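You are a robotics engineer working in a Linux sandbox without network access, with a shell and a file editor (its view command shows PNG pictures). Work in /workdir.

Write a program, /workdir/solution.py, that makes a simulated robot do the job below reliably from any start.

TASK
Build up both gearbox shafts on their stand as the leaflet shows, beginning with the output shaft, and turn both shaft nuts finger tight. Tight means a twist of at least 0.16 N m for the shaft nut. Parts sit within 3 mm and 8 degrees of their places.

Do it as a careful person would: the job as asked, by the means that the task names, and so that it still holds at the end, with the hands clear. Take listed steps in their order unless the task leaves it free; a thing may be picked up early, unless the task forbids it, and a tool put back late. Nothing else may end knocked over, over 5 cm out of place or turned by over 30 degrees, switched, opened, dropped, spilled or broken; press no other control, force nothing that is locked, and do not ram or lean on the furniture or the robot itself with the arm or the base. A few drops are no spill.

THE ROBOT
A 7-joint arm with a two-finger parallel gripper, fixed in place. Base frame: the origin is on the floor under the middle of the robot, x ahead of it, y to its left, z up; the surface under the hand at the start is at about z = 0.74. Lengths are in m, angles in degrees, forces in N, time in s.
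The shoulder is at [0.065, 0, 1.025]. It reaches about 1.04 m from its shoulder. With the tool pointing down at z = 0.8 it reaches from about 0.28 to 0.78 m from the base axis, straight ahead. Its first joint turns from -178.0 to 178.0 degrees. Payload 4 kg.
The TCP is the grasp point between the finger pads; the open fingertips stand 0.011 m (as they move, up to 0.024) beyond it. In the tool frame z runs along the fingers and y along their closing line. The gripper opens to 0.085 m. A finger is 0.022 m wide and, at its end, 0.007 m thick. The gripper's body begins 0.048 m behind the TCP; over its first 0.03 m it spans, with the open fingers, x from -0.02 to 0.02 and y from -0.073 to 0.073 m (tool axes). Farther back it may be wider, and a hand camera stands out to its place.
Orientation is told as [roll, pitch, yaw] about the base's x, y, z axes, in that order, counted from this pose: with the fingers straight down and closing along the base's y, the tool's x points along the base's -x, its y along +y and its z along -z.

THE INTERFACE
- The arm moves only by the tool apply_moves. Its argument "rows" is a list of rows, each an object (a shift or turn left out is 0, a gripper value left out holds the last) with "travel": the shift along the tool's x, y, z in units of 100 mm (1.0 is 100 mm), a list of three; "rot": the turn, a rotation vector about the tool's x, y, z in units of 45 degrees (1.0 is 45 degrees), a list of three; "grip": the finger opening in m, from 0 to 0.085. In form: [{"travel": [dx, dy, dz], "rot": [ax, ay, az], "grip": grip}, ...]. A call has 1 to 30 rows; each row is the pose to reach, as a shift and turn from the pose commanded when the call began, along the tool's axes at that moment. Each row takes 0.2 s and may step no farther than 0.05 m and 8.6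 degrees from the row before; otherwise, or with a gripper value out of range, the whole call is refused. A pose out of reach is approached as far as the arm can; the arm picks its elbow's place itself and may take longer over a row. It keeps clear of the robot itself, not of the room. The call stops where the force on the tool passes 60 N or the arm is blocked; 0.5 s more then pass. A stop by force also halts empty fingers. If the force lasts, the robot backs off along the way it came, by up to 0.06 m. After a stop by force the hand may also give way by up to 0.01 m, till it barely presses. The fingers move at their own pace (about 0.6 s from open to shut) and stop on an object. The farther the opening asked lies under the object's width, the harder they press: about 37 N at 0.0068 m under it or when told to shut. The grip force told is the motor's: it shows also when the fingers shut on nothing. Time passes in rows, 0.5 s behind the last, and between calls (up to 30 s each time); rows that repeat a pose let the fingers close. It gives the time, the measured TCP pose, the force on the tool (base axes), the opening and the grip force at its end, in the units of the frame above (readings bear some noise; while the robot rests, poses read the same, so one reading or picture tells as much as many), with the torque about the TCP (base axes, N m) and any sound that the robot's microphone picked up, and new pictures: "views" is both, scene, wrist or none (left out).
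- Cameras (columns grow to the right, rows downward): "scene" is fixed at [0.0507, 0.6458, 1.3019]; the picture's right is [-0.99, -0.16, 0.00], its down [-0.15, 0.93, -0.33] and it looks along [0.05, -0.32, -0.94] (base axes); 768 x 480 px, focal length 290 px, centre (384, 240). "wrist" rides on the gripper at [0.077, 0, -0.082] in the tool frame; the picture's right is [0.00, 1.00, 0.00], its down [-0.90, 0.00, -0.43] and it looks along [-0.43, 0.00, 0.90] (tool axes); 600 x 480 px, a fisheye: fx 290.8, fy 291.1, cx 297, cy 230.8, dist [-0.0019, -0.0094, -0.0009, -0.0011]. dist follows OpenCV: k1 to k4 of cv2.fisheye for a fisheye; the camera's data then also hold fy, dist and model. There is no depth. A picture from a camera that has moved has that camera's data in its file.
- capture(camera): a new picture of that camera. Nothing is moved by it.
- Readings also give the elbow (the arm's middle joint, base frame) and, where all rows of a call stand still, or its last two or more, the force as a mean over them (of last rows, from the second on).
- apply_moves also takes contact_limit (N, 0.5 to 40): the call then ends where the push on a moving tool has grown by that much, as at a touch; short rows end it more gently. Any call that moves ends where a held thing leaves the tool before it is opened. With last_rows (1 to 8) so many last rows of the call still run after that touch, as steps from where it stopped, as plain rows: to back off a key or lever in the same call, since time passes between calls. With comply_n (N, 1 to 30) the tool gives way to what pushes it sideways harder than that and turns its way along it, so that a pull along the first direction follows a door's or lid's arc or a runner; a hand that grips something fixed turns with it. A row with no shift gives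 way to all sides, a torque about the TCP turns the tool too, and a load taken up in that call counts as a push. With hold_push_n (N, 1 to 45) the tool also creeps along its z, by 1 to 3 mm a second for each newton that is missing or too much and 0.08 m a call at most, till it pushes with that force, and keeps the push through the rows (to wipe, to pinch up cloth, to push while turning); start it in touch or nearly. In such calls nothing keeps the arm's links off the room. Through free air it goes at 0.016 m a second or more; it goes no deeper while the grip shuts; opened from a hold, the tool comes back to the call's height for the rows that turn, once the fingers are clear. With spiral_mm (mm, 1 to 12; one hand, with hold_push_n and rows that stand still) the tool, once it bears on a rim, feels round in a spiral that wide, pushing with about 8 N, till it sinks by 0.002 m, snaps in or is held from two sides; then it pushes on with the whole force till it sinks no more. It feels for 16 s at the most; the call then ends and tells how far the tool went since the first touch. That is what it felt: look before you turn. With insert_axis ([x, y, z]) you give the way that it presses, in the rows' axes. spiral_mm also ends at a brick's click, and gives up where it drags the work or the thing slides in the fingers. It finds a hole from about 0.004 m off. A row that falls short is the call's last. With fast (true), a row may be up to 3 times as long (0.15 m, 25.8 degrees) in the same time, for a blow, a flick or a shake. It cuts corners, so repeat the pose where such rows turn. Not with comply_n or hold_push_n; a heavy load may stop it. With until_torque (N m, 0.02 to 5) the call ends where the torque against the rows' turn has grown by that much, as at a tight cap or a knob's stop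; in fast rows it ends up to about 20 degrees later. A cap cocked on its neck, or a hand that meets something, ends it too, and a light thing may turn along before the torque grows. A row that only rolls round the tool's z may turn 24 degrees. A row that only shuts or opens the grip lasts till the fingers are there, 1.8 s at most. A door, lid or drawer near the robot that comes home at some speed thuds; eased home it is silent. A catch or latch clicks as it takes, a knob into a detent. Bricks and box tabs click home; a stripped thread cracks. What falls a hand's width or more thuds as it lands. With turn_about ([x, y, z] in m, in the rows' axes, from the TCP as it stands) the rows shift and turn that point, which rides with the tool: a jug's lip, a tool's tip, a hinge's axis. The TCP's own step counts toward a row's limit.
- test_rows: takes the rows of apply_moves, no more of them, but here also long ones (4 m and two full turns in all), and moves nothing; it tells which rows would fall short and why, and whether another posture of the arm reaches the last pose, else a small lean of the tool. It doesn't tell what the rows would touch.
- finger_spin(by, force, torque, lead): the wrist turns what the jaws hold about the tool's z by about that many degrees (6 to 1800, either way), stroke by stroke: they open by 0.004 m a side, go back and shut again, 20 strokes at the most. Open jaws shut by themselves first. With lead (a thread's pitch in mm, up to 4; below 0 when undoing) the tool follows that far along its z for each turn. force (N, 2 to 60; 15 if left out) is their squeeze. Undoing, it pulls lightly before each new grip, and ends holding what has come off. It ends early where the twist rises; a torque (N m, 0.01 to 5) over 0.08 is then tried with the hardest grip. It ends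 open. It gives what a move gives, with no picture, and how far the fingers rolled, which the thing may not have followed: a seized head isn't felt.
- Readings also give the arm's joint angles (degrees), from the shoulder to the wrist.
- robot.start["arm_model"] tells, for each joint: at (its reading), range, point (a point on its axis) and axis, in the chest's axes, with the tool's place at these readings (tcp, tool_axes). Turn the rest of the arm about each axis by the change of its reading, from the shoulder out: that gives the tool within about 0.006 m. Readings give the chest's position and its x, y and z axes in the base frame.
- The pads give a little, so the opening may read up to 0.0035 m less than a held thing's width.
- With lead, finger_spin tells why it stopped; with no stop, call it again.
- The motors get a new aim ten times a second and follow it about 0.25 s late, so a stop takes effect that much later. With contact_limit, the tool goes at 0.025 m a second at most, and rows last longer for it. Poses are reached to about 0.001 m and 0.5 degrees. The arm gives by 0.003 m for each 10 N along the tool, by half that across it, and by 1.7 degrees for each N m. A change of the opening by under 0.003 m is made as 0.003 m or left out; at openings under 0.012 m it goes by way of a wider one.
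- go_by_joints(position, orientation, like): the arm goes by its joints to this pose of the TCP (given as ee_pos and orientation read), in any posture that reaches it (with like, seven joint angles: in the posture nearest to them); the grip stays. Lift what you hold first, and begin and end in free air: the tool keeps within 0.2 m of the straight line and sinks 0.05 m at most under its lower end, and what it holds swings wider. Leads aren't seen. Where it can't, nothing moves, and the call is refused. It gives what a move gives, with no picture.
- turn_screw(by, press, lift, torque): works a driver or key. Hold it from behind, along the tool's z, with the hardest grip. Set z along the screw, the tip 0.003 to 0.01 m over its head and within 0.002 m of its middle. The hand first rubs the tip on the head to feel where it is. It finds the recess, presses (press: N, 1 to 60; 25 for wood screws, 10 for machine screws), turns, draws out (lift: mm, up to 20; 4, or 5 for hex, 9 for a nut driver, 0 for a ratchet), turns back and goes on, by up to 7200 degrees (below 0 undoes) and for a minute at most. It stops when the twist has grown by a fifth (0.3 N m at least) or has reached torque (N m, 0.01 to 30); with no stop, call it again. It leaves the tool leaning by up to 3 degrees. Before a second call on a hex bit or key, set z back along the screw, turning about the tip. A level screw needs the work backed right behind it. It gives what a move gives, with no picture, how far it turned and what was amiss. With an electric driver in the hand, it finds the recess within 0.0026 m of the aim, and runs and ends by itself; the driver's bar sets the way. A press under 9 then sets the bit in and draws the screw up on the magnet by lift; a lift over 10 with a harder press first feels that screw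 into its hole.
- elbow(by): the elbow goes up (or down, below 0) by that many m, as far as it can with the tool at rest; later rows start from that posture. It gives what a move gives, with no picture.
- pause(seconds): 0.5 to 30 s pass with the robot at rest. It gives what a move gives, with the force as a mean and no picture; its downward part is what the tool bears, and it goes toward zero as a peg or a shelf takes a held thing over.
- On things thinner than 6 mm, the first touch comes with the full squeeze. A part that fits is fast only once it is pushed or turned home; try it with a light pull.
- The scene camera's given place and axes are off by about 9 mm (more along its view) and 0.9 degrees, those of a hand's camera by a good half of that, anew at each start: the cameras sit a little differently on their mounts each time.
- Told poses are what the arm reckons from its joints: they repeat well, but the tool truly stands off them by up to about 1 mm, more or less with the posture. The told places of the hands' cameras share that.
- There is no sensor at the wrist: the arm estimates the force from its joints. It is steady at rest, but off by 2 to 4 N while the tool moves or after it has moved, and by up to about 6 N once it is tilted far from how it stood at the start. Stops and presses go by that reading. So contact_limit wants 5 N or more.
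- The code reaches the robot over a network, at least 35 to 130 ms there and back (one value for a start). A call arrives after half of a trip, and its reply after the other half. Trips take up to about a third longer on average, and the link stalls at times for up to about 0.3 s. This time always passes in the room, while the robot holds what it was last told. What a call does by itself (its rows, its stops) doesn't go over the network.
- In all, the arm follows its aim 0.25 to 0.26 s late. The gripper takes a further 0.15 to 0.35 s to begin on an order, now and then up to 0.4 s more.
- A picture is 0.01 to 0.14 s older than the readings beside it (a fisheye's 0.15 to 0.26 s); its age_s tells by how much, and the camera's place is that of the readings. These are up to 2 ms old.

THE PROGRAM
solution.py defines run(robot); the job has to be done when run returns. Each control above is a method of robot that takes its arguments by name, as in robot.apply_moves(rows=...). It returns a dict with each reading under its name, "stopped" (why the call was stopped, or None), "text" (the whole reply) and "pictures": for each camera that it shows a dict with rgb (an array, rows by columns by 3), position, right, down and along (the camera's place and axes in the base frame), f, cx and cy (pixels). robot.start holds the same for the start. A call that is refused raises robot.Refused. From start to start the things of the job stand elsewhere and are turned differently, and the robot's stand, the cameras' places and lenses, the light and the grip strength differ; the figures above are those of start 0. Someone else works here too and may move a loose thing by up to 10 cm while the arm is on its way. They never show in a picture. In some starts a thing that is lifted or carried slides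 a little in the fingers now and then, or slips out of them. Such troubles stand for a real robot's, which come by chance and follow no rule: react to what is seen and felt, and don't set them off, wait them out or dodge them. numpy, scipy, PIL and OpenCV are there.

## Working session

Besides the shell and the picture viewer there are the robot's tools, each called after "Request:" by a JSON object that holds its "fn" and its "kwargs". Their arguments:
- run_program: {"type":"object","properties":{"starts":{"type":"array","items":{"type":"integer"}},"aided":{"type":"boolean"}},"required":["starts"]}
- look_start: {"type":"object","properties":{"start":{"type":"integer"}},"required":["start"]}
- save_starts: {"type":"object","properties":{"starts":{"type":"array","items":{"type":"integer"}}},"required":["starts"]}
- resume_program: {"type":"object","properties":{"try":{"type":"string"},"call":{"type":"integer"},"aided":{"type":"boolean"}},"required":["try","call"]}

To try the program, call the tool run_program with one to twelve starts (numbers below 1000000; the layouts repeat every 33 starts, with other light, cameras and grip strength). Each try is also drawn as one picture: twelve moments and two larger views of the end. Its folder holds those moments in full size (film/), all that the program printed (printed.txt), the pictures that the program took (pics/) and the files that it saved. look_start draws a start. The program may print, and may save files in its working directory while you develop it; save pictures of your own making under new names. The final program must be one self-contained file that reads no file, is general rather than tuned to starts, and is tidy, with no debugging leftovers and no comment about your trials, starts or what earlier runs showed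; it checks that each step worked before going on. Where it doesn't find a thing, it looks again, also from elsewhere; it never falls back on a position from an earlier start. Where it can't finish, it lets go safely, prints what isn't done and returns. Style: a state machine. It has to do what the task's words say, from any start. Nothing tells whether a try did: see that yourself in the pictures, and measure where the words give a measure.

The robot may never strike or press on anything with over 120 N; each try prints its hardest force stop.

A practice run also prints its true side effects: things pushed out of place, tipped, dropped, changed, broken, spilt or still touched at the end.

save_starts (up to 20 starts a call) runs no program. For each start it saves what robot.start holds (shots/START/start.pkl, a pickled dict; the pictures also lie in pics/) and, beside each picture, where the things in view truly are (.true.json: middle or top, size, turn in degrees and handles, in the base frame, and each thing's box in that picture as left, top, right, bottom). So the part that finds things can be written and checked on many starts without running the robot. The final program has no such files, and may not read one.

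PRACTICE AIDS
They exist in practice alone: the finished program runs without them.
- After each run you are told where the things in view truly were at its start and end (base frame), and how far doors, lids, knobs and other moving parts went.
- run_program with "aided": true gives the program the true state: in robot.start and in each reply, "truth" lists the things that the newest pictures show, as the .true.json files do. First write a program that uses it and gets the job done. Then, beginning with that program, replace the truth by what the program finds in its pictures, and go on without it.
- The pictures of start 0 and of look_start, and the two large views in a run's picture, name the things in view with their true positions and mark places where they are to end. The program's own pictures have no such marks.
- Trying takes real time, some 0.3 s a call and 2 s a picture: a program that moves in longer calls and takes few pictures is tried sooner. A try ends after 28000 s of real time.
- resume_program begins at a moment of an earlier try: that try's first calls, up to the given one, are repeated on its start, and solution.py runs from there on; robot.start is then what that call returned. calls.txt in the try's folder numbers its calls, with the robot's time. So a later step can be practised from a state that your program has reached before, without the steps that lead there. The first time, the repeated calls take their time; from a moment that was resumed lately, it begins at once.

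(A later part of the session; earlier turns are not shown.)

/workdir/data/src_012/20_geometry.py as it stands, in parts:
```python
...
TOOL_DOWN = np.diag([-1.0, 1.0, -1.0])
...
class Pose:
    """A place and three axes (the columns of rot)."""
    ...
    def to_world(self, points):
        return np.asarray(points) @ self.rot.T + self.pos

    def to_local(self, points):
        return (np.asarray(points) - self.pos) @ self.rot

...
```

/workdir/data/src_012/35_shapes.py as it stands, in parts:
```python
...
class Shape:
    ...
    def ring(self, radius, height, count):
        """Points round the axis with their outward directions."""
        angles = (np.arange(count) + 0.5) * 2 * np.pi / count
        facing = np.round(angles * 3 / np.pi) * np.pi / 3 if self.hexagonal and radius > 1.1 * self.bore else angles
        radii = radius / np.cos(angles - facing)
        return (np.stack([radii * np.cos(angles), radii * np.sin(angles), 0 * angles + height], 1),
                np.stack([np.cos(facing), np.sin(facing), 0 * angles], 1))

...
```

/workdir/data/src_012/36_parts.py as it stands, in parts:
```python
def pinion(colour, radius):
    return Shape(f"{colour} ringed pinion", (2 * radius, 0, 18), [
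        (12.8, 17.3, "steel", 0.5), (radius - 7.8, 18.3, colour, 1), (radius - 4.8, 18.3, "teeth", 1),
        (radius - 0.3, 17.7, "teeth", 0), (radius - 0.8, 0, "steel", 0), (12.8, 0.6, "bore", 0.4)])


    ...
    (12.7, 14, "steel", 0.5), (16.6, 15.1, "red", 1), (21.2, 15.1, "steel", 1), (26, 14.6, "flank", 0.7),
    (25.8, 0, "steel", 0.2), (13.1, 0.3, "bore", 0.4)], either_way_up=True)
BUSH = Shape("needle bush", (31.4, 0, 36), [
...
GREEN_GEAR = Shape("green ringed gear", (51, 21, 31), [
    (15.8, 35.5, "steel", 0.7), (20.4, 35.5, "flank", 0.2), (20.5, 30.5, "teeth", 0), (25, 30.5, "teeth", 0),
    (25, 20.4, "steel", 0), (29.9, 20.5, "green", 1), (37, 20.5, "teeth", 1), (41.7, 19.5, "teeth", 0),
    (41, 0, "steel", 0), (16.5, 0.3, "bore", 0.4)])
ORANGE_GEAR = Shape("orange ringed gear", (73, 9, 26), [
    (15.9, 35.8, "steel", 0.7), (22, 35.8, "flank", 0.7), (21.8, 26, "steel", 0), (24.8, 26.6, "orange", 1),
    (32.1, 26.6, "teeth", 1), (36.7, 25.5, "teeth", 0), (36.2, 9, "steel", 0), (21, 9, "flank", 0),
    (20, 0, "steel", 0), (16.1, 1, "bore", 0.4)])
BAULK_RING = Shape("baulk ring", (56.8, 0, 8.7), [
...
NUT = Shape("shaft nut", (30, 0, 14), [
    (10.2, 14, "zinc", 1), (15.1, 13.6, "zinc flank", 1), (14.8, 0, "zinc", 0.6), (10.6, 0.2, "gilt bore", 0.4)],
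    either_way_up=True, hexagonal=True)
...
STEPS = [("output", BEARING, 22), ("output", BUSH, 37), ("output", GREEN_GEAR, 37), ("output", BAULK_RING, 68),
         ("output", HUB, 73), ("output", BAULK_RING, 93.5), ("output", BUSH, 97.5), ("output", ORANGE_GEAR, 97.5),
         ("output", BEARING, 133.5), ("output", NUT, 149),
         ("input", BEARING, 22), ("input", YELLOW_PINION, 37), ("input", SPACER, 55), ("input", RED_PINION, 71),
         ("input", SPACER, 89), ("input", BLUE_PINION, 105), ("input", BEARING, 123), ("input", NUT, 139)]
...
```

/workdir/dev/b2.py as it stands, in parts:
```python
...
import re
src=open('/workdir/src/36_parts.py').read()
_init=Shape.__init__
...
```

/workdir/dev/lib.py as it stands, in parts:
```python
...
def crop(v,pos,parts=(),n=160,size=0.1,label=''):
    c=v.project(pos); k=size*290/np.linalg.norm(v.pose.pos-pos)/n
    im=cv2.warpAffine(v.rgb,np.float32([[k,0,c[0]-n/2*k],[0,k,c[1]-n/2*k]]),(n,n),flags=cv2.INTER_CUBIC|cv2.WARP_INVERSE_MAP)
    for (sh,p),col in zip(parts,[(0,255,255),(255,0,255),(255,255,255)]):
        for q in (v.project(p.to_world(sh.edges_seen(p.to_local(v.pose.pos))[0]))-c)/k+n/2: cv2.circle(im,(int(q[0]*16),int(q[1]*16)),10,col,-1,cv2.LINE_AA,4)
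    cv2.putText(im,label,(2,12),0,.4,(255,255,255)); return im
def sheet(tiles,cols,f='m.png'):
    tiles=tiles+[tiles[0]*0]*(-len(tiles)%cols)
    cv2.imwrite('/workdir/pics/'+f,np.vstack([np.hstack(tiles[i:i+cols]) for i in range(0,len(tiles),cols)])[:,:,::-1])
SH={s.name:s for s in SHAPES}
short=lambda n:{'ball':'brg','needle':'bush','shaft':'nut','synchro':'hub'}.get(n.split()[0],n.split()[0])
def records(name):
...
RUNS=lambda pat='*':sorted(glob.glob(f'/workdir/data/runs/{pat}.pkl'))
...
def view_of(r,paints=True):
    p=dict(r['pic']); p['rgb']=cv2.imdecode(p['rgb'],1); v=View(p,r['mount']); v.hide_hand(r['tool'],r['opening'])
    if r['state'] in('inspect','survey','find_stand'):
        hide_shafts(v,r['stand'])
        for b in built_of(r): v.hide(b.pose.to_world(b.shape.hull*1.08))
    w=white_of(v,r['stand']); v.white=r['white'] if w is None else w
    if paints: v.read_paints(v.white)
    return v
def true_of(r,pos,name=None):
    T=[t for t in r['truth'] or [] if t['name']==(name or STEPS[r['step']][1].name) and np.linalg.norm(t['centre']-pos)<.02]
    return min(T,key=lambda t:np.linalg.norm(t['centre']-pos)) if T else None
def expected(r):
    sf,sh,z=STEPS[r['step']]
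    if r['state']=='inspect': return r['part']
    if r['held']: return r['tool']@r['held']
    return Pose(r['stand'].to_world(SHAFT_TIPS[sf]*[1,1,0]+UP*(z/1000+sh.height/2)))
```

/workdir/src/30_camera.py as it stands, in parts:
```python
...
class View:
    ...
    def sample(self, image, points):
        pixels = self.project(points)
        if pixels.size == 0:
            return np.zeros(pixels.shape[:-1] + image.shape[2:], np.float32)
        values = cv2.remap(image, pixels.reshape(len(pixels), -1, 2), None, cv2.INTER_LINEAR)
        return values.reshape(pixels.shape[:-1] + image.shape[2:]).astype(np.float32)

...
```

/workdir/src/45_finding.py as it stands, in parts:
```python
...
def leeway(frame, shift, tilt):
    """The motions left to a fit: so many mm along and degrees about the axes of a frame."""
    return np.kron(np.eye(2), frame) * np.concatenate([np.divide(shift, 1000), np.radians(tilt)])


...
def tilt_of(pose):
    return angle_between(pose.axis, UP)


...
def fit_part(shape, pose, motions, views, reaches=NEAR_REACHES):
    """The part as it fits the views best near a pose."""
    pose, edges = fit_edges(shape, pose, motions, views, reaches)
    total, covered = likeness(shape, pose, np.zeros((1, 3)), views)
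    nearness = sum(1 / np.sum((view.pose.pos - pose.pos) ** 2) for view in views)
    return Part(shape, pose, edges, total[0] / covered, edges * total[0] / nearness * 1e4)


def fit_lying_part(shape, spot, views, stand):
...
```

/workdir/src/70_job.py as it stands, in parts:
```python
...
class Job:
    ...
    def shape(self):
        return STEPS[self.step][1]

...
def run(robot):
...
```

```bash
cd /workdir && cp solution.py data/final_014.py && N=40 python dev/sum.py 013 | cut -c1-150 | awk '/^==/{n=0} {n++; if(n<=14) print}' | head -150
```

```text
== 013_start14 t 1898 j3 75 drops 18 surveys 18 touches 5 cpu 181.
 4 check_seat synchr t504 off [ 0. -0. 64.4] tilt 0 c2.20 e0.49 true [-0.1 0.7 68.4] 172 -> pick
 4 aim synchr t514 moved 2.5 8 fit [ 0.3 0.3 -2.5] c1.73 e0.62 true [ 0.6 -0.4 -3. ] tilt 172 -> carry
 7 pick orange t754 dw 1.0 -> carry
 7 check_seat orange t777 off [ 0. 0.4 21.3] tilt 3 c1.61 e0.64 true [-0.1 0.7 21.6] 3 -> pick
17 inspect shaft t1743 [0.6524 0.1357 0.7657] tilt 93 s4.0 c2.78 e0.39 skew 75 lean 20 roll 89 grip 14.0 -> pick
17 aim shaft t1757 moved 3.7 4 fit [-2.3 -0.1 3. ] c1.27 e0.51 -> thread
== 013_start15 t 1149 j3 72 drops 9 surveys 9 touches 7 cpu 139.
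 4 pick synchr t443 dw 18.4 -> inspect
 4 inspect synchr t448 -> inspect
 * inspect go_by_joints t 532.6 z 1.0808 F [1.0, -0.7, -3.8] w 0.0851 
 7 aim orange t828 moved 0.4 0 fit [-0.3 0.1 -0.2] c1.15 e0.36 -> thread
 7 check_seat orange t839 off [-0.1 0. 3.1] tilt 0 c1.42 e0.42 -> pick
 7 aim orange t848 moved 2.0 0 fit [-0.3 0.2 -2. ] c1.23 e0.39 -> thread
 7 check_seat orange t862 off [-0.2 0.1 3.8] tilt 0 c1.49 e0.41 -> pick
 7 aim orange t871 moved 1.2 0 fit [ 0.9 -0. 0.7] c1.72 e0.39 -> thread
 7 check_seat orange t882 off [-0. -0.1 3. ] tilt 1 c1.43 e0.42 -> pick
 7 aim orange t892 moved 1.7 0 fit [-0. 0.5 -1.6] c1.53 e0.38 -> thread
 7 check_seat orange t902 off [ 0. -0.2 3.1] tilt 1 c1.62 e0.43 -> pick
 7 aim orange t912 moved 2.7 2 fit [ 2.1 -0. -1.7] c1.17 e0.40 -> thread
 7 check_seat orange t926 off [ 0. -0.1 3.2] tilt 1 c1.44 e0.42 -> pick
== 013_start16 t 580 j3 66 drops 5 surveys 3 touches 6 cpu 69.1
 1 check_seat needle t243 UNSEEN true [-24. 82.9 -37. ] 0 off [ 3.7 -1.8 1.9] tilt 11 c-2.99 e0.59 true [-24. 82.9 -37. ] 0 -> pick
 1 pick needle t259 dw -6.6 -> carry
 1 check_seat needle t272 UNSEEN true [-24. 82.9 -37. ] 0 off [2.5 1.6 9.1] tilt 7 c-2.57 e0.55 true [-24. 82.9 -37. ] 0 -> pick
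 * thread  hold_push_n,spiral_mm,insert_axis t 384.1 z 0.9467 F [-0.1, 2.2, 6.9] w 0.0308 {'the tool went since the first touch': [0.0001, -0.0006, -0
 1 thread needle t385 -> carry
 * thread  hold_push_n,spiral_mm,insert_axis t 409.4 z 0.9466 F [0.7, -0.4, 6.9] w 0.0308 {'the tool went since the first touch': [0.0008, -0.0014, 0.
 1 thread needle t410 -> set_down
 1 set_down needle t419 -> inspect
 * thread  hold_push_n,spiral_mm,insert_axis t 457.6 z 0.9246 F [-0.2, -0.5, 2.3] w 0.0304 row 5: it sank and bears again, or is held from t {'the too
 1 check_seat needle t467 UNSEEN true [-9. -1.1 0. ] 0 off [-2.6 -2.2 17.3] tilt 6 c-0.10 e0.53 true [-9. -1.1 0. ] 0 -> pick
 1 aim needle t481 moved 10.7 17 fit [-10.7 0.3 0.4] c0.52 e0.40 true [-14.8 -0. 11.4] tilt 11 -> carry
 1 aim needle t484 moved 13.2 6 fit [-5.4 0.2 12. ] c0.60 e0.56 true [-3.7 -0.4 10.7] tilt 7 -> carry
 * thread  hold_push_n,spiral_mm,insert_axis t 499.9 z 0.9439 F [1.4, -0.4, 0.0] w 0.0304 row 5: it sank and bears again, or is held from t {'the tool
== 013_start17 t 1471 j3 58 drops 12 surveys 18 touches 0 cpu 187.
 2 survey green t328 missing 1 -> choose
 6 survey needle t683 missing 1 -> choose
 6 aim needle t753 moved 2.7 0 fit [-1.1 0.1 2.5] c1.77 e0.55 true [0.2 0.4 0.8] tilt 1 -> thread
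11 survey yellow t1311 missing 1 -> choose
11 survey yellow t1343 missing 1 -> choose
11 survey yellow t1372 missing 1 -> choose
11 survey yellow t1408 missing 1 -> choose
11 survey yellow t1436 missing 1 -> choose
11 survey yellow t1471 missing 1 -> choose
== 013_start18 t 1290 j3 75 drops 12 surveys 16 touches 0 cpu 162.
 0 survey ball b t97 missing 1 -> choose
 1 check_seat needle t176 UNSEEN true [ 2.7 2.1 105. ] 170 off [ 1.1 2.3 104.5] tilt 9 c1.40 e0.59 true [ 2.7 2.1 105. ] 170 -> pick
 7 pick orange t693 dw 1.0 -> carry
11 survey yellow t1135 missing 1 -> choose
11 survey yellow t1166 missing 2 -> choose
11 survey yellow t1194 missing 1 -> choose
11 survey yellow t1229 missing 1 -> choose
11 survey yellow t1256 missing 1 -> choose
11 survey yellow t1290 missing 1 -> choose
== 013_start19 t 2110 j3 72 drops 17 surveys 19 touches 4 cpu 339.
 0 find_stand ball b t44 missing 18 -> find_stand
 0 find_stand ball b t86 missing 18 -> find_stand
 4 check_seat synchr t611 off [ 0.1 -0.4 64.4] tilt 1 c2.24 e0.41 true [ 2.9 0.1 68.4] 11 -> pick
 4 aim synchr t620 moved 4.6 9 fit [ 1. 0.3 -4.5] c1.55 e0.67 true [ 2.2 -0.8 -5.2] tilt 9 -> carry
 6 survey needle t764 missing 1 -> choose
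 6 survey needle t800 missing 1 -> choose
 6 survey needle t829 missing 1 -> choose
 6 carry needle t896 -> set_down
 6 set_down needle t906 -> inspect
 9 pick shaft t1127 dw 4.4 -> carry
12 inspect spacer t1472 -> survey
16 check_seat ball b t1877 UNSEEN true [0.9 1.9 8.5] 12 off [0. 2.7 7.2] tilt 10 c1.49 e0.62 true [0.9 1.9 8.5] 12 -> pick
17 inspect shaft t1913 -> choose
== 013_start20 t 1036 j3 59 drops 10 surveys 10 touches 3 cpu 142.
 2 aim green t307 moved 3.9 0 fit [1.5 0.4 3.6] c1.73 e0.52 true [0.7 0.1 4.4] tilt 2 -> thread
 7 aim orange t767 moved 0.6 0 fit [0.5 0.3 0.2] c1.48 e0.32 true [ 0.7 -0.4 -1.7] tilt 180 -> thread
 7 check_seat orange t781 off [-0.1 0.1 2.5] tilt 0 c1.67 e0.37 true [-0.8 -0.3 4.6] 180 -> next_step
 8 survey ball b t840 missing 1 -> choose
 8 survey ball b t899 missing 1 -> choose
 8 check_seat ball b t942 off [-0.1 -0.1 4.6] tilt 0 c1.41 e0.57 true [-0.8 -0.3 5. ] 1 -> pick
 8 check_seat ball b t961 off [ 0.2 -0.3 4.5] tilt 1 c1.36 e0.57 true [ 0.2 -0.3 5. ] 1 -> pick
 8 check_seat ball b t979 off [-0. -0.1 4.5] tilt 0 c1.48 e0.58 true [-0.8 -0.3 5. ] 1 -> pick
 8 check_seat ball b t997 off [-0. -0.1 4.7] tilt 0 c1.32 e0.57 true [-0.8 -0.3 5. ] 1 -> pick
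 8 check_seat ball b t1015 off [ 0.1 -0.3 4.7] tilt 1 c1.39 e0.57 true [-0.8 -0.3 5. ] 1 -> pick
 8 check_seat ball b t1036 off [ 0.2 -0.4 4.6] tilt 1 c1.42 e0.56 true [ 0.2 -0.3 5. ] 1 -> pick
== 013_start21 t 638 j3 55 drops 4 surveys 2 touches 8 cpu 60.1
 1 check_seat needle t181 UNSEEN true [-298.6 190.5 -37. ] 0 off [ 5.1 -0.9 9.2] tilt 7 c-2.59 e0.57 true [-298.6 190.5 -37. ] 0 -> pick
 1 pick needle t195 dw -6.5 -> carry
 1 check_seat needle t209 UNSEEN true [-298.6 190.5 -37. ] 0 off [3. 1.9 6.7] tilt 8 c-2.56 e0.56 true [-298.6 190.5 -37. ] 0 -> pick
 1 pick needle t220 dw -6.5 -> carry
 1 survey needle t262 missing 1 -> choose
 * thread  hold_push_n,spiral_mm,insert_axis t 316.4 z 0.9455 F [-2.6, 2.2, 7.2] w 0.0308 {'the tool went since the first touch': [0.0031, 0.0023, -0.
 1 thread needle t317 -> carry
 1 aim needle t319 moved 0.9 7 fit [-0.2 0.2 -0.9] c2.47 e0.72 true [ 0.1 -0.1 -1.4] tilt 7 -> carry
 * thread  hold_push_n,spiral_mm,insert_axis t 344.1 z 0.946 F [0.9, 2.9, 7.8] w 0.0308 {'the tool went since the first touch': [0.0009, -0.0017, -0.0
 1 thread needle t345 -> set_down
 1 set_down needle t355 -> inspect
 * thread  hold_push_n,spiral_mm,insert_axis t 401.7 z 0.9462 F [0.2, -1.1, 7.8] w 0.0308 {'the tool went since the first touch': [-0.0007, -0.0005, -
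 1 thread needle t403 -> carry
== 013_start22 t 1974 j3 61 drops 18 surveys 20 touches 4 cpu 210.
 0 inspect ball b t61 -> survey
 9 pick shaft t961 dw 4.4 -> carry
17 inspect shaft t1764 -> survey
== 013_start23 t 509 j3 65 drops 4 surveys 2 touches 5 cpu 64.0
 1 check_seat needle t177 UNSEEN true [158.5 35.8 -51. ] 90 off [ 2.4 -3.4 -1.4] tilt 11 c-2.97 e0.59 true [158.5 35.8 -51. ] 90 -> pick
 1 pick needle t191 dw -6.7 -> carry
 1 check_seat needle t204 UNSEEN true [158.5 35.8 -51. ] 90 off [3.8 1.7 4.6] tilt 10 c-2.86 e0.55 true [158.5 35.8 -51. ] 90 -> pick
 1 inspect needle t284 -> choose
 * thread  hold_push_n,spiral_mm,insert_axis t 336.5 z 0.8541 F [1.8, -4.7, 2.4] w 0.0304 {'the tool went since the first touch': [-0.0045, 0.0065, -0
 1 check_seat needle t347 UNSEEN true [-2.5 5.8 0. ] 180 off [ 0.1 0.2 21.5] tilt 0 c0.47 e0.48 true [-2.5 5.8 0. ] 180 -> pick
 1 aim needle t362 moved 18.6 9 fit [-12.8 -0.3 13.5] c1.05 e0.48 true [-13.3 -0.8 17.8] tilt 175 -> carry
 1 aim needle t365 moved 6.1 13 fit [-0.1 0.1 6.1] c0.39 e0.55 true [-0.4 -1.2 5. ] tilt 172 -> carry
 1 check_seat needle t384 UNSEEN true [-2.5 4.8 0. ] 180 off [0.5 4.3 0.8] tilt 9 c0.16 e0.49 true [-2.5 4.8 0. ] 180 -> pick
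 1 check_seat needle t414 UNSEEN true [ -1.5 1.8 105. ] 168 off [ 3.9 5.1 114.1] tilt 16 c2.13 e0.47 true [ -1.5 1.8 105. ] 168 -> pick
 1 aim needle t429 moved 2.7 0 fit [ 1.8 -0.2 2.1] c1.39 e0.42 true [-4.9 -0.3 8.4] tilt 170 -> thread
 * thread  hold_push_n,spiral_mm,insert_axis t 450.7 z 0.9557 F [-1.4, 0.2, 7.6] w 0.0304 {'the tool went since the first touch': [0.0005, 0.0017, -0.
 1 thread needle t451 -> set_down
```

```bash
cd /workdir && cat > dev/d1.py <<'E'
exec(open('/workdir/dev/lib.py').read())
import collections
# every distinct true resting pose with tilt > 60 seen in the runs
seen={}
for f in RUNS(sys.argv[1]):
    for i,r in enumerate(records(f)):
        if r['state'] not in('inspect','survey'): continue
        for t in r['truth'] or []:
            if t['name'] in SH and t.get('tilt',0)>50:
                k=(r['run'],t['name'],tuple(np.round(t['centre'],2)))
                seen.setdefault(k,[t['tilt'],r['stand'].to_local(t['centre']).round(3),[]])[2].append((i,r['state'][0]))
for k,v in seen.items():
    if not SH[k[1]].either_way_up: print(k[0],k[1],v[0],v[1],len(v[2]),[i for i,s in v[2] if s=='i'][:6])
print(collections.Counter((k[1],v[0]>130) for k,v in seen.items()))
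E
python dev/d1.py '01[0-3]*' | head -40
```

```text
013_18 yellow ringed pinion 90 [0.203 0.069 0.023] 42 []
013_19 yellow ringed pinion 180 [0.166 0.027 0.009] 8 [198, 199]
013_19 yellow ringed pinion 180 [0.068 0.001 0.046] 76 [202, 203, 210, 211, 220, 221]
013_20 orange ringed gear 162 [-0.138  0.032  0.024] 8 [107, 108]
013_20 orange ringed gear 180 [-0.068 -0.001  0.12 ] 20 [111, 112, 122, 123, 132, 133]
Counter({('needle bush', False): 31, ('needle bush', True): 23, ('synchro hub', True): 4, ('spacer sleeve', False): 3, ('ball bearing', True): 2, ('yellow ringed pinion', True): 2, ('spacer sleeve', True): 2, ('orange ringed gear', True): 2, ('yellow ringed pinion', False): 1})
```

```bash
cd /workdir; cat > dev/d2.py <<'E'
exec(open('/workdir/dev/lib.py').read())
T=[]
def add(run,idx,name,size=.11):
    R=records(run)
    for i in idx:
        r=R[i]; t=[t for t in r['truth'] if t['name']==name]
        pos=np.array(t[0]['centre']) if t else expected(r).pos
        T.append(crop(view_of(r,False),pos,n=260,size=size,label=f"{run[4:]} {i} {r['state']} {t[0]['tilt'] if t else ''}"))
add('013_start20',[107,108,109,110],'orange ringed gear')
R=records('013_start20'); add('013_start20',[i for i,r in enumerate(R) if r['step']==7 and r['state']=='inspect'][:2],'orange ringed gear')
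R=records('013_start15'); add('013_start15',[i for i,r in enumerate(R) if r['step']==7 and r['state']=='inspect'][-2:],'orange ringed gear')
add('013_start19',[198,199],'yellow ringed pinion',.08)
R=records('013_start19'); add('013_start19',[i for i,r in enumerate(R) if r['step']==11 and r['state']=='inspect'][:2],'yellow ringed pinion',.08)
sheet(T,4)
E
python dev/d2.py
```

```text
(no output)
```

View /workdir/pics/m.png

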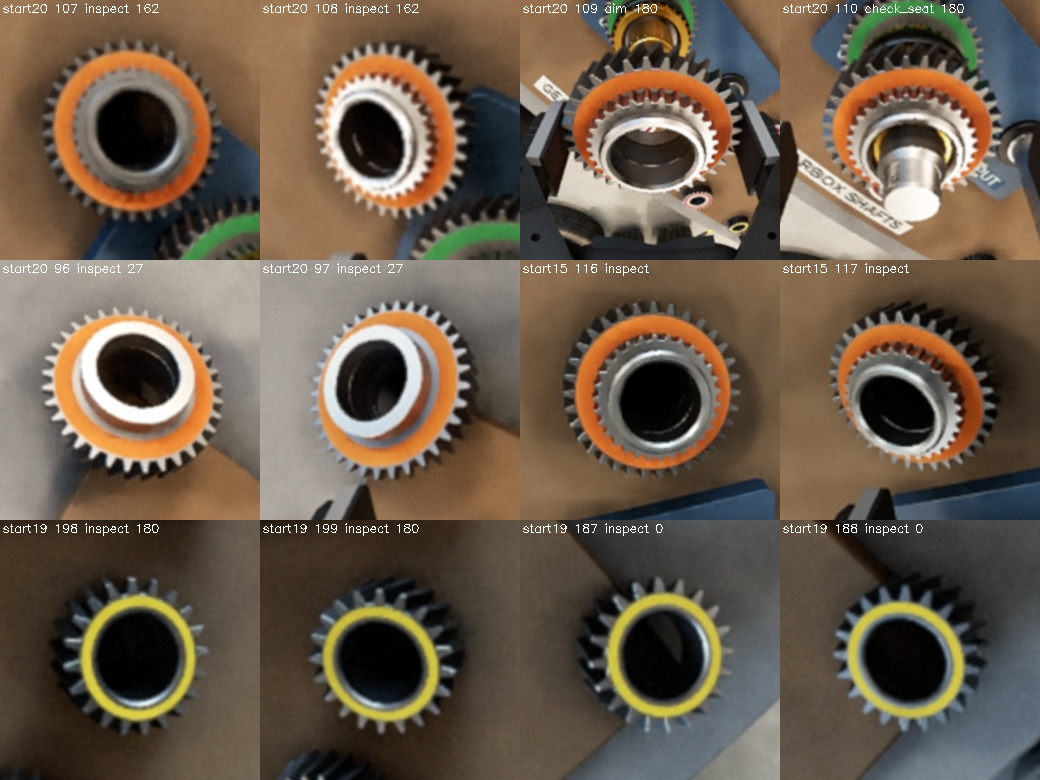

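```bash
cd /workdir && ls data/runs/*.pkl | wc -l; ls data/runs/*.pkl | sed 's/.*\///; s/_.*//' | uniq -c; head -c 1500 runs/013_start14/calls.txt; grep -n "recover\|SLIP" data/runs/012_start*.log | cut -c1-170 | head -30
```

```text
26
      4 011
     12 012
     10 013
1 0.9 s apply_moves
2 1.0 s capture
3 2.1 s pause
4 2.1 s capture
5 10.6 s go_by_joints
6 13.7 s apply_moves
7 14.7 s pause
8 14.7 s capture
9 20.5 s apply_moves
10 21.6 s pause
11 21.6 s capture
12 25.0 s apply_moves
13 26.1 s pause
14 26.1 s capture
15 27.9 s apply_moves
16 29.0 s pause
17 29.0 s capture
18 31.2 s apply_moves
19 32.2 s pause
20 32.3 s capture
21 34.5 s apply_moves
22 35.5 s pause
23 35.5 s capture
24 37.9 s apply_moves
25 38.9 s pause
26 39.0 s capture
27 42.1 s apply_moves
28 43.1 s pause
29 43.2 s capture
30 56.8 s apply_moves
31 57.8 s pause
32 57.8 s capture
33 60.1 s apply_moves
34 61.2 s pause
35 61.2 s capture
36 64.8 s apply_moves
37 67.7 s apply_moves
38 69.1 s apply_moves
39 70.4 s apply_moves
40 73.2 s apply_moves
41 74.5 s apply_moves
42 75.8 s apply_moves
43 78.4 s pause
44 80.5 s apply_moves
45 81.6 s pause
46 81.6 s capture
47 83.5 s apply_moves
48 84.5 s pause
49 84.6 s capture
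50 86.9 s apply_moves
51 87.9 s pause
52 88.0 s capture
53 90.2 s apply_moves
54 91.2 s pause
55 91.2 s capture
56 93.6 s apply_moves
57 94.6 s pause
58 94.7 s capture
59 97.8 s apply_moves
60 98.8 s pause
61 98.9 s capture
62 110.4 s apply_moves
63 111.4 s pause
64 111.5 s capture
65 113.2 s apply_moves
66 114.3 s pause
67 114.3 s capture
68 117.1 s apply_moves
69 120.0 s apply_moves
70 122.1 s apply_moves
71 123.5 s apply_moves
72 126.3 s apply_moves
73 127.3 s pause
74 127.4 s capture
75 128.8 s apply_moves
76 132.5 s apply_moves
77 133.8 s apply_moves
78 135.6 s adata/runs/012_start10.log:94:12 carry      spacer t609 j3 -12  -> recover
data/runs/012_start10.log:95:12 recover    spacer t613 j3 -12 at [ 0.0851 -0.0776  0.1732] -> survey
data/runs/012_start10.log:123:15 carry      blue r t755 j3 -25  -> recover
data/runs/012_start10.log:124:15 recover    blue r t759 j3 -25 at [ 0.1743 -0.0996  0.1741] -> survey
data/runs/012_start2.log:112:14 carry      spacer t643 j3 1  -> recover
data/runs/012_start2.log:113:14 recover    spacer t647 j3 1 at [ 0.2625 -0.129   0.1652] -> survey
data/runs/012_start2.log:126:15 carry      blue r t724 j3 -18  -> recover
data/runs/012_start2.log:127:15 recover    blue r t728 j3 -18 at [0.1037 0.1172 0.1634] -> survey
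data/runs/012_start7.log:7: 0 carry      ball b t73 j3 -7  -> recover
data/runs/012_start7.log:8: 0 recover    ball b t77 j3 -7 at [-0.1053  0.128   0.1646] -> survey
data/runs/012_start7.log:77: 9 carry      shaft  t420 j3 -13  -> recover
data/runs/012_start7.log:78: 9 recover    shaft  t424 j3 -13 at [ 0.1156 -0.1134  0.0711] -> survey
data/runs/012_start7.log:108:12 carry      spacer t699 j3 -0  -> recover
data/runs/012_start7.log:109:12 recover    spacer t703 j3 -0 at [ 0.2509 -0.0102  0.0702] -> survey
data/runs/012_start8.log:48: 6 carry      needle t279 j3 -26  -> recover
data/runs/012_start8.log:49: 6 recover    needle t284 j3 -26 at [-0.3029  0.0711  0.0796] -> survey
data/runs/012_start9.log:95:11 carry      yellow t586 j3 -27  -> recover
data/runs/012_start9.log:96:11 recover    yellow t590 j3 -27 at [ 0.3512 -0.0021  0.0703] -> survey
data/runs/012_start9.log:108:12 carry      spacer t669 j3 -21  -> recover
data/runs/012_start9.log:109:12 recover    spacer t672 j3 -21 at [ 0.1843 -0.1274  0.0709] -> survey
data/runs/012_start9.log:137:15 carry      blue r t812 j3 -25  -> recover
data/runs/012_start9.log:138:15 recover    blue r t816 j3 -25 at [ 0.233  -0.0463  0.1723] -> survey
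data/runs/012_start9.log:151:16 carry      ball b t894 j3 -22  -> recover
data/runs/012_start9.log:152:16 recover    ball b t898 j3 -22 at [0.1644 0.0199 0.1864] -> survey
```

```bash
cd /workdir && cat > dev/d3.py <<'E'
exec(open('/workdir/dev/lib.py').read())
for f in RUNS(sys.argv[1]):
    R=records(f); out=[]
    for name in ('shaft stand','brown kit board'):
        S=[(r['step'],np.array(t['centre'])) for r in R for t in r['truth'] or [] if t['name']==name]
        if S: out.append('%s n%d %.1f'%(name[:5],len(S),max(np.linalg.norm(c-S[0][1]) for _,c in S)*1e3))
    print(R[0]['run'],*out,end=' | ')
E
python dev/d3.py '0*'
```

```text
011_0 | 011_1 | 011_21 | 011_30 | 012_10 | 012_11 | 012_12 | 012_13 | 012_2 | 012_3 | 012_4 | 012_5 | 012_6 | 012_7 | 012_8 | 012_9 | 013_14 | 013_15 | 013_16 | 013_17 | 013_18 | 013_19 shaft n117 0.0 brown n52 0.0 | 013_20 | 013_21 | 013_22 | 013_23 | 
```

```bash
cd /workdir && cat > dev/d4.py <<'E'
exec(open('/workdir/dev/lib.py').read())
import re
rows=[]
for f in RUNS(sys.argv[1]):
    R=records(f); st=R[-1]['stand']; L=open(f.replace('.pkl','.log')).read().splitlines()
    for i,l in enumerate(L):
        m=re.match(r'\s*(\d+) recover .* t(\d+) .* at \[(.*)\]',l)
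        if not m: continue
        step=int(m[1]); at=np.array(m[3].split(),float); sh=STEPS[step][1]; t=int(m[2])
        before=[r for r in R if r['t']<t][-1]['loose']
        old=[p for n,p,_,_ in before if n==sh.name]
        later=[r for r in R if r['t']>t and r['state']=='inspect' and r['step']==step]
        res=None
        if later:
            new=[(p,ro) for n,p,ro,_ in later[0]['loose'] if n==sh.name and all(np.linalg.norm(p-o)>.004 for o in old)]
            if new:
                p,ro=min(new,key=lambda x:np.linalg.norm(st.to_local(x[0])-at)); res=(np.linalg.norm((st.to_local(p)-at)[:2]),tilt_of(Pose(p,ro)))
        rows.append((at[2],short(sh.name),res,R[0]['run']))
for lo,hi in((0,.09),(.09,.13),(.13,.16),(.16,.3)):
    S=[r for r in rows if lo<=r[0]<hi]
    print(lo,hi,len(S),' '.join('%s:%s'%(r[1][:3],'%.0f%s'%(r[2][0]*100,'/%.0f'%r[2][1] if r[2][1]>5 else '') if r[2] else 'X'+r[3][3:]) for r in sorted(S,key=lambda r:r[1])))
E
python dev/d4.py '01[123]*'
```

```text
0 0.09 7 brg:X_16 brg:X_20 bus:X_8 nut:X_7 spa:X_7 spa:27/23 yel:1
0.09 0.13 0 
0.13 0.16 0 
0.16 0.3 114 bau:X_14 bau:5 bau:3 bau:5/13 bau:4/22 bau:4 bau:3 bau:5 bau:13 bau:X_19 bau:3 bau:2/13 bau:X_22 bau:5 blu:4 blu:1 blu:5 blu:6 blu:3 blu:0 brg:1/25 brg:6 brg:X_14 brg:X_14 brg:7/26 brg:4/26 brg:28 brg:X_15 brg:X_16 brg:X_17 brg:3 brg:X_17 brg:X_18 brg:X_18 brg:3 brg:12 brg:2/20 brg:X_19 brg:X_19 brg:1 brg:X_20 brg:X_21 brg:10 brg:3/14 brg:5 brg:5 brg:X_23 bus:X_14 bus:X_14 bus:8/90 bus:5 bus:4 bus:9 bus:9 bus:16/90 bus:14/90 bus:X_18 bus:3/90 bus:5/90 bus:18/90 bus:4/90 bus:9/90 bus:X_21 bus:X_21 bus:X_21 bus:6/90 bus:2/90 bus:13/90 bus:16/90 bus:15/90 gre:19 gre:X_15 gre:5/30 gre:X_18 gre:5/17 gre:X_20 gre:X_22 hub:9 hub:9 hub:X_17 hub:X_18 hub:3/12 hub:11 hub:X_22 nut:8 nut:12/91 nut:4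 nut:X_18 nut:9 nut:3 nut:4/33 ora:X_14 ora:12 ora:5 ora:2 ora:1 ora:8/18 ora:5 red:6/180 red:X_19 red:4/20 spa:X_10 spa:1 spa:5 spa:4 spa:2 spa:7 spa:9 spa:5 yel:5 yel:X_17 yel:X_18 yel:10 yel:X_22
```

```bash
cd /workdir && cat > dev/d5.py <<'E'
exec(open('/workdir/dev/lib.py').read())
T=[]
R=records('013_start18'); P=None
for r in R:
    for t in r['truth'] or []:
        if t['name'].startswith('yellow') and t['tilt']>50: P=np.array(t['centre'])
S=[r for r in R if r['step']==11 and r['state']=='survey'][:14]
S.sort(key=lambda r:np.linalg.norm(view_of(r,False).pose.pos-P))
for r in S[:4]: T.append(crop(view_of(r,False),P,n=260,size=.14,label='18'))
R=records('013_start19')
S=[r for r in R if r['step']==17 and r['state']=='inspect'][-4:]
for r in S: T.append(crop(view_of(r,False),r['part'].pos,[(NUT,r['part'])],n=260,size=.25,label='19')); print(r['stand'].to_local(r['part'].pos),tilt_of(r['part']))
sheet(T,4)
R=records('013_start17')
S=[r for r in R if r['step']==11 and r['state']=='survey']
print([(i,r['stand'].to_local(t['centre']).round(3),t['tilt']) for i,r in enumerate(S) for t in r['truth'] if t['name'].startswith('yellow')][:3])
sheet([view_of(r,False).rgb for r in (S[2],S[3],S[4],S[5])],2,'n.png')
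E
python dev/d5.py
```

```text
[0.0196 0.0127 0.0185] 0.00011459347208369784
[0.0196 0.0127 0.0185] 0.00011459347208369784
[0.0201 0.0129 0.0185] 0.00011459347208369784
[0.0201 0.0129 0.0185] 0.00011459347208369784
[(0, array([-0.01 , -0.433, -0.697]), 0), (1, array([-0.01 , -0.433, -0.697]), 0), (2, array([-0.01 , -0.433, -0.697]), 0)]
```

View /workdir/pics/m.png

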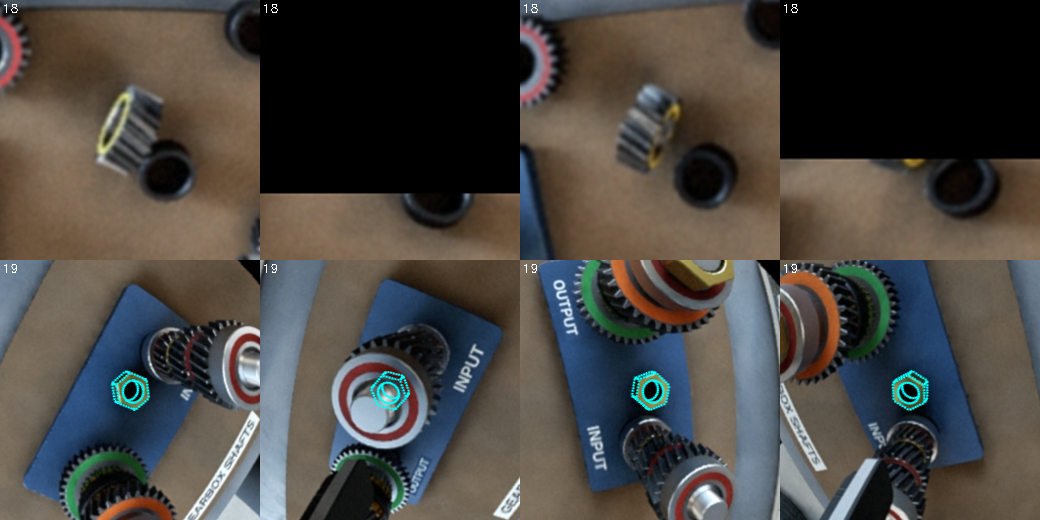

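View /workdir/pics/n.png

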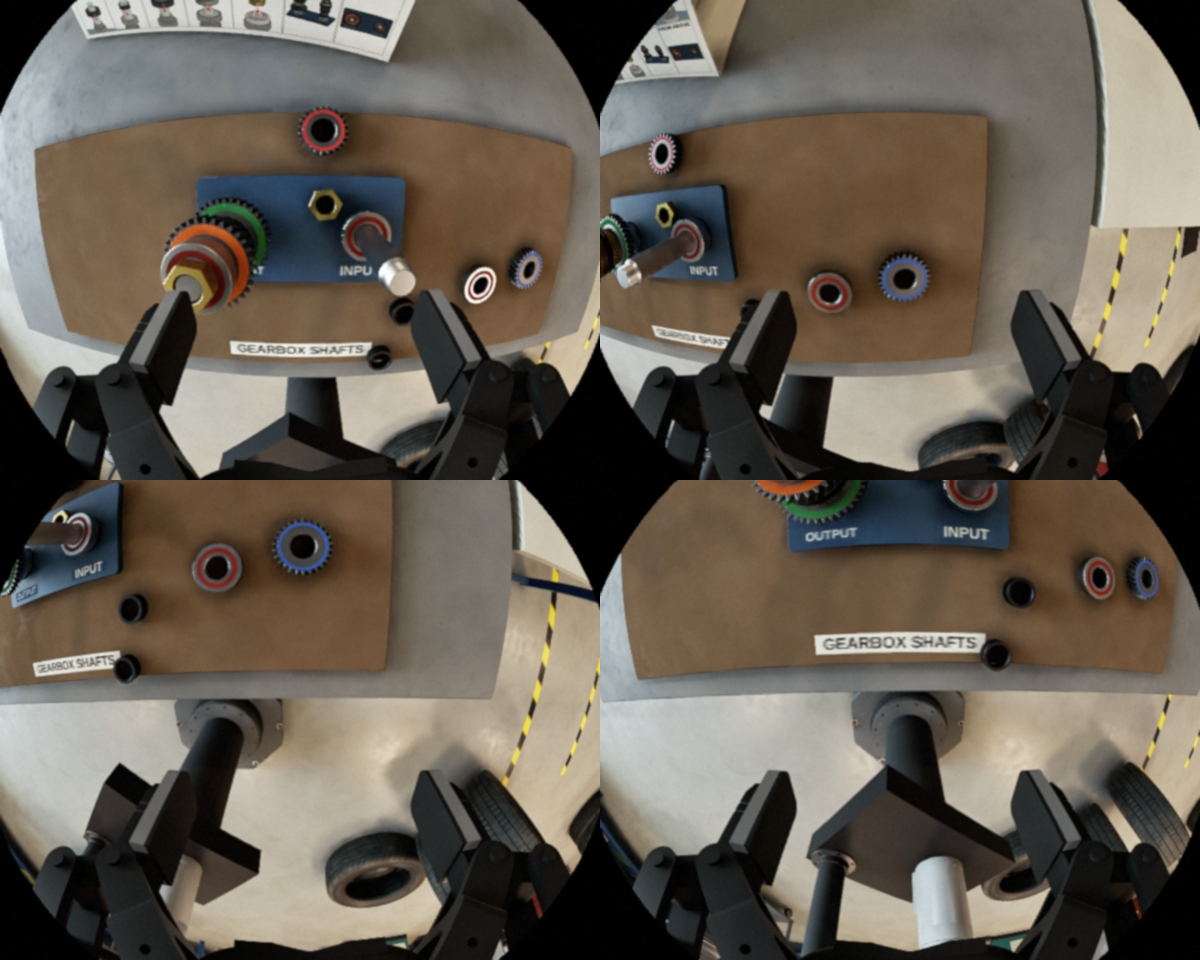

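```bash
cd /workdir && python - <<'E'
import re
p='src/36_parts.py'; s=open(p).read()
s=s.replace('''        (radius - 0.3, 17.7, "teeth", 0), (radius - 0.8, 0, "steel", 0), (12.8, 0.6, "bore", 0.4)])''','''        (radius - 0.3, 17.7, "teeth", 0), (radius - 0.8, 0, "teeth", 0), (radius - 4.8, 0, colour, 1),
        (radius - 7.8, 0, "steel", 1), (12.8, 0.6, "bore", 0.4)], either_way_up=True)''')
s=s.replace('''    (25.8, 0, "steel", 0.2), (13.1, 0.3, "bore", 0.4)], either_way_up=True)''','''    (25.8, 0, "steel", 0.2), (21.2, 0, "red", 1), (16.6, 0, "steel", 1), (13.1, 0.3, "bore", 0.4)], either_way_up=True)''')
s=s.replace('''(36.2, 9, "steel", 0), (21, 9, "flank", 0),
    (20, 0, "steel", 0), (16.1, 1, "bore", 0.4)])''','''(36.2, 9.5, "teeth", 0), (32.1, 9, "orange", 1),
    (25, 9, "teeth", 0), (25, 5, "teeth", 0), (20.5, 5, "flank", 0), (20.4, 0, "steel", 0.2), (15.8, 0, "bore", 0.7)])''')
open(p,'w').write(s)
E
cat > dev/d6.py <<'E'
exec(open('/workdir/dev/lib.py').read())
T=[]
for run,idx in (('013_start20',[107,108]),('013_start15',[116,117]),('013_start20',[96,97])):
    R=records(run); V=[view_of(R[i]) for i in idx]; r=R[idx[0]]
    p=fit_lying_part(ORANGE_GEAR,r['part'].pos,V,r['stand'])
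    q=fit_part(ORANGE_GEAR,p.pose@Pose(rot=TOOL_DOWN),leeway(np.eye(3),(4,4,1),(2,2,15)),V)
    print(run,[(x.pose.pos,round(tilt_of(x.pose)),'s%.1f e%.2f c%.2f'%(x.score,x.edges,x.colours)) for x in (p,q)],true_of(r,p.pose.pos) and true_of(r,p.pose.pos)['centre'])
    T+=[crop(v,p.pose.pos,[(ORANGE_GEAR,p.pose)],n=330,size=.1) for v in V]
sheet(T[:4],4)
E
python dev/d6.py
```

```text
013_start20 [(array([0.4001, 0.5004, 0.7746]), 18, 's44.8 e0.49 c2.27'), (array([0.4002, 0.5005, 0.775 ]), 162, 's32.2 e0.35 c2.31')] [0.399, 0.501, 0.776]
013_start15 [(array([0.3428, 0.433 , 0.7698]), 0, 's32.7 e0.41 c2.03'), (array([0.343 , 0.4324, 0.7695]), 179, 's23.8 e0.31 c1.93')] None
013_start20 [(array([0.2686, 0.7708, 0.7646]), 27, 's36.5 e0.63 c1.99'), (array([0.2685, 0.7711, 0.7648]), 154, 's25.0 e0.32 c1.94')] [0.268, 0.771, 0.764]
```

View /workdir/pics/m.png

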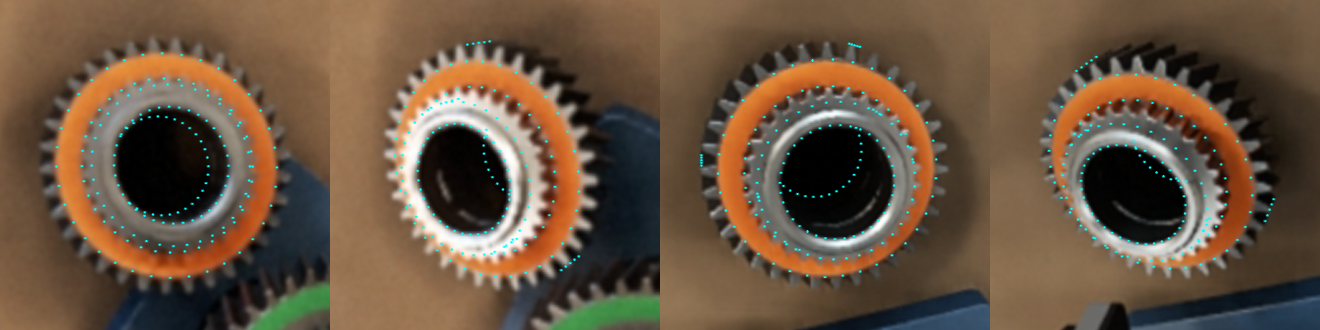

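```bash
cd /workdir && cat > dev/d7.py <<'E'
exec(open('/workdir/dev/lib.py').read())
def ripple(shape,pose,v,r,depth):
    side=np.sign(pose.to_local(v.pose.pos)[2])
    rim=pose.to_world(shape.ring(r,side*(shape.height/2-depth),160)[0])
    l=np.log(v.sample(v.rgb,rim)+20)
    return np.linalg.norm(abs(np.fft.rfft(l,axis=0)),axis=1)/80/3**.5
acc={}
for f in RUNS('01[123]*'):
    R=records(f)
    for i,r in enumerate(R[:-2]):
        sh=STEPS[r['step']][1]
        if sh in(GREEN_GEAR,ORANGE_GEAR) and r['state']=='inspect' and R[i+1]['state']=='inspect' and R[i+2]['state']!='inspect':
            pose=R[i+2]['part']; V=[view_of(x,False) for x in R[i:i+2]]
            k=short(sh.name)+('FLIP' if (r['run'],i) in(('013_20',107),('013_15',116)) else '')
            acc.setdefault(k,[]).append([[ripple(sh,pose,v,rr,.005) for rr in(.023,.0237,.0244,.025)] for v in V])
for k,a in acc.items():
    a=np.array(a); print(k,len(a),'spectrum',(a[:,:,2].mean((0,1))[24:40]*100).round(1))
    for j in range(4):
        b=np.linalg.norm(a[:,:,j,29:32],axis=2).mean(1); print('  ',j,np.percentile(b,[0,10,50,90,100]).round(3))
E
python dev/d7.py
```

```text
green 30 spectrum [ 1.5  2.9  2.3  3.9  5.9 11.5 25.8  5.5  3.3  2.5  2.8  2.1  1.4  1.4  1.2  0.9]
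   0 [0.026 0.031 0.042 0.059 0.073]
   1 [0.081 0.119 0.141 0.19  0.209]
   2 [0.106 0.244 0.288 0.361 0.381]
   3 [0.112 0.26  0.317 0.357 0.423]
orange 28 spectrum [0.4 0.3 0.3 0.3 0.3 0.4 0.3 0.4 0.3 0.4 0.4 0.3 0.4 0.2 0.3 0.2]
   0 [0.002 0.003 0.006 0.008 0.009]
   1 [0.003 0.004 0.006 0.009 0.011]
   2 [0.004 0.005 0.007 0.008 0.011]
   3 [0.003 0.004 0.006 0.009 0.01 ]
orangeFLIP 2 spectrum [ 1.9  1.7  2.7  2.3  8.  18.7 15.8  4.4  3.3  1.5  1.1  1.   1.3  1.3  0.4  0.5]
   0 [0.064 0.065 0.07  0.076 0.077]
   1 [0.131 0.143 0.19  0.237 0.248]
   2 [0.175 0.191 0.254 0.317 0.332]
   3 [0.168 0.181 0.23  0.28  0.292]
```

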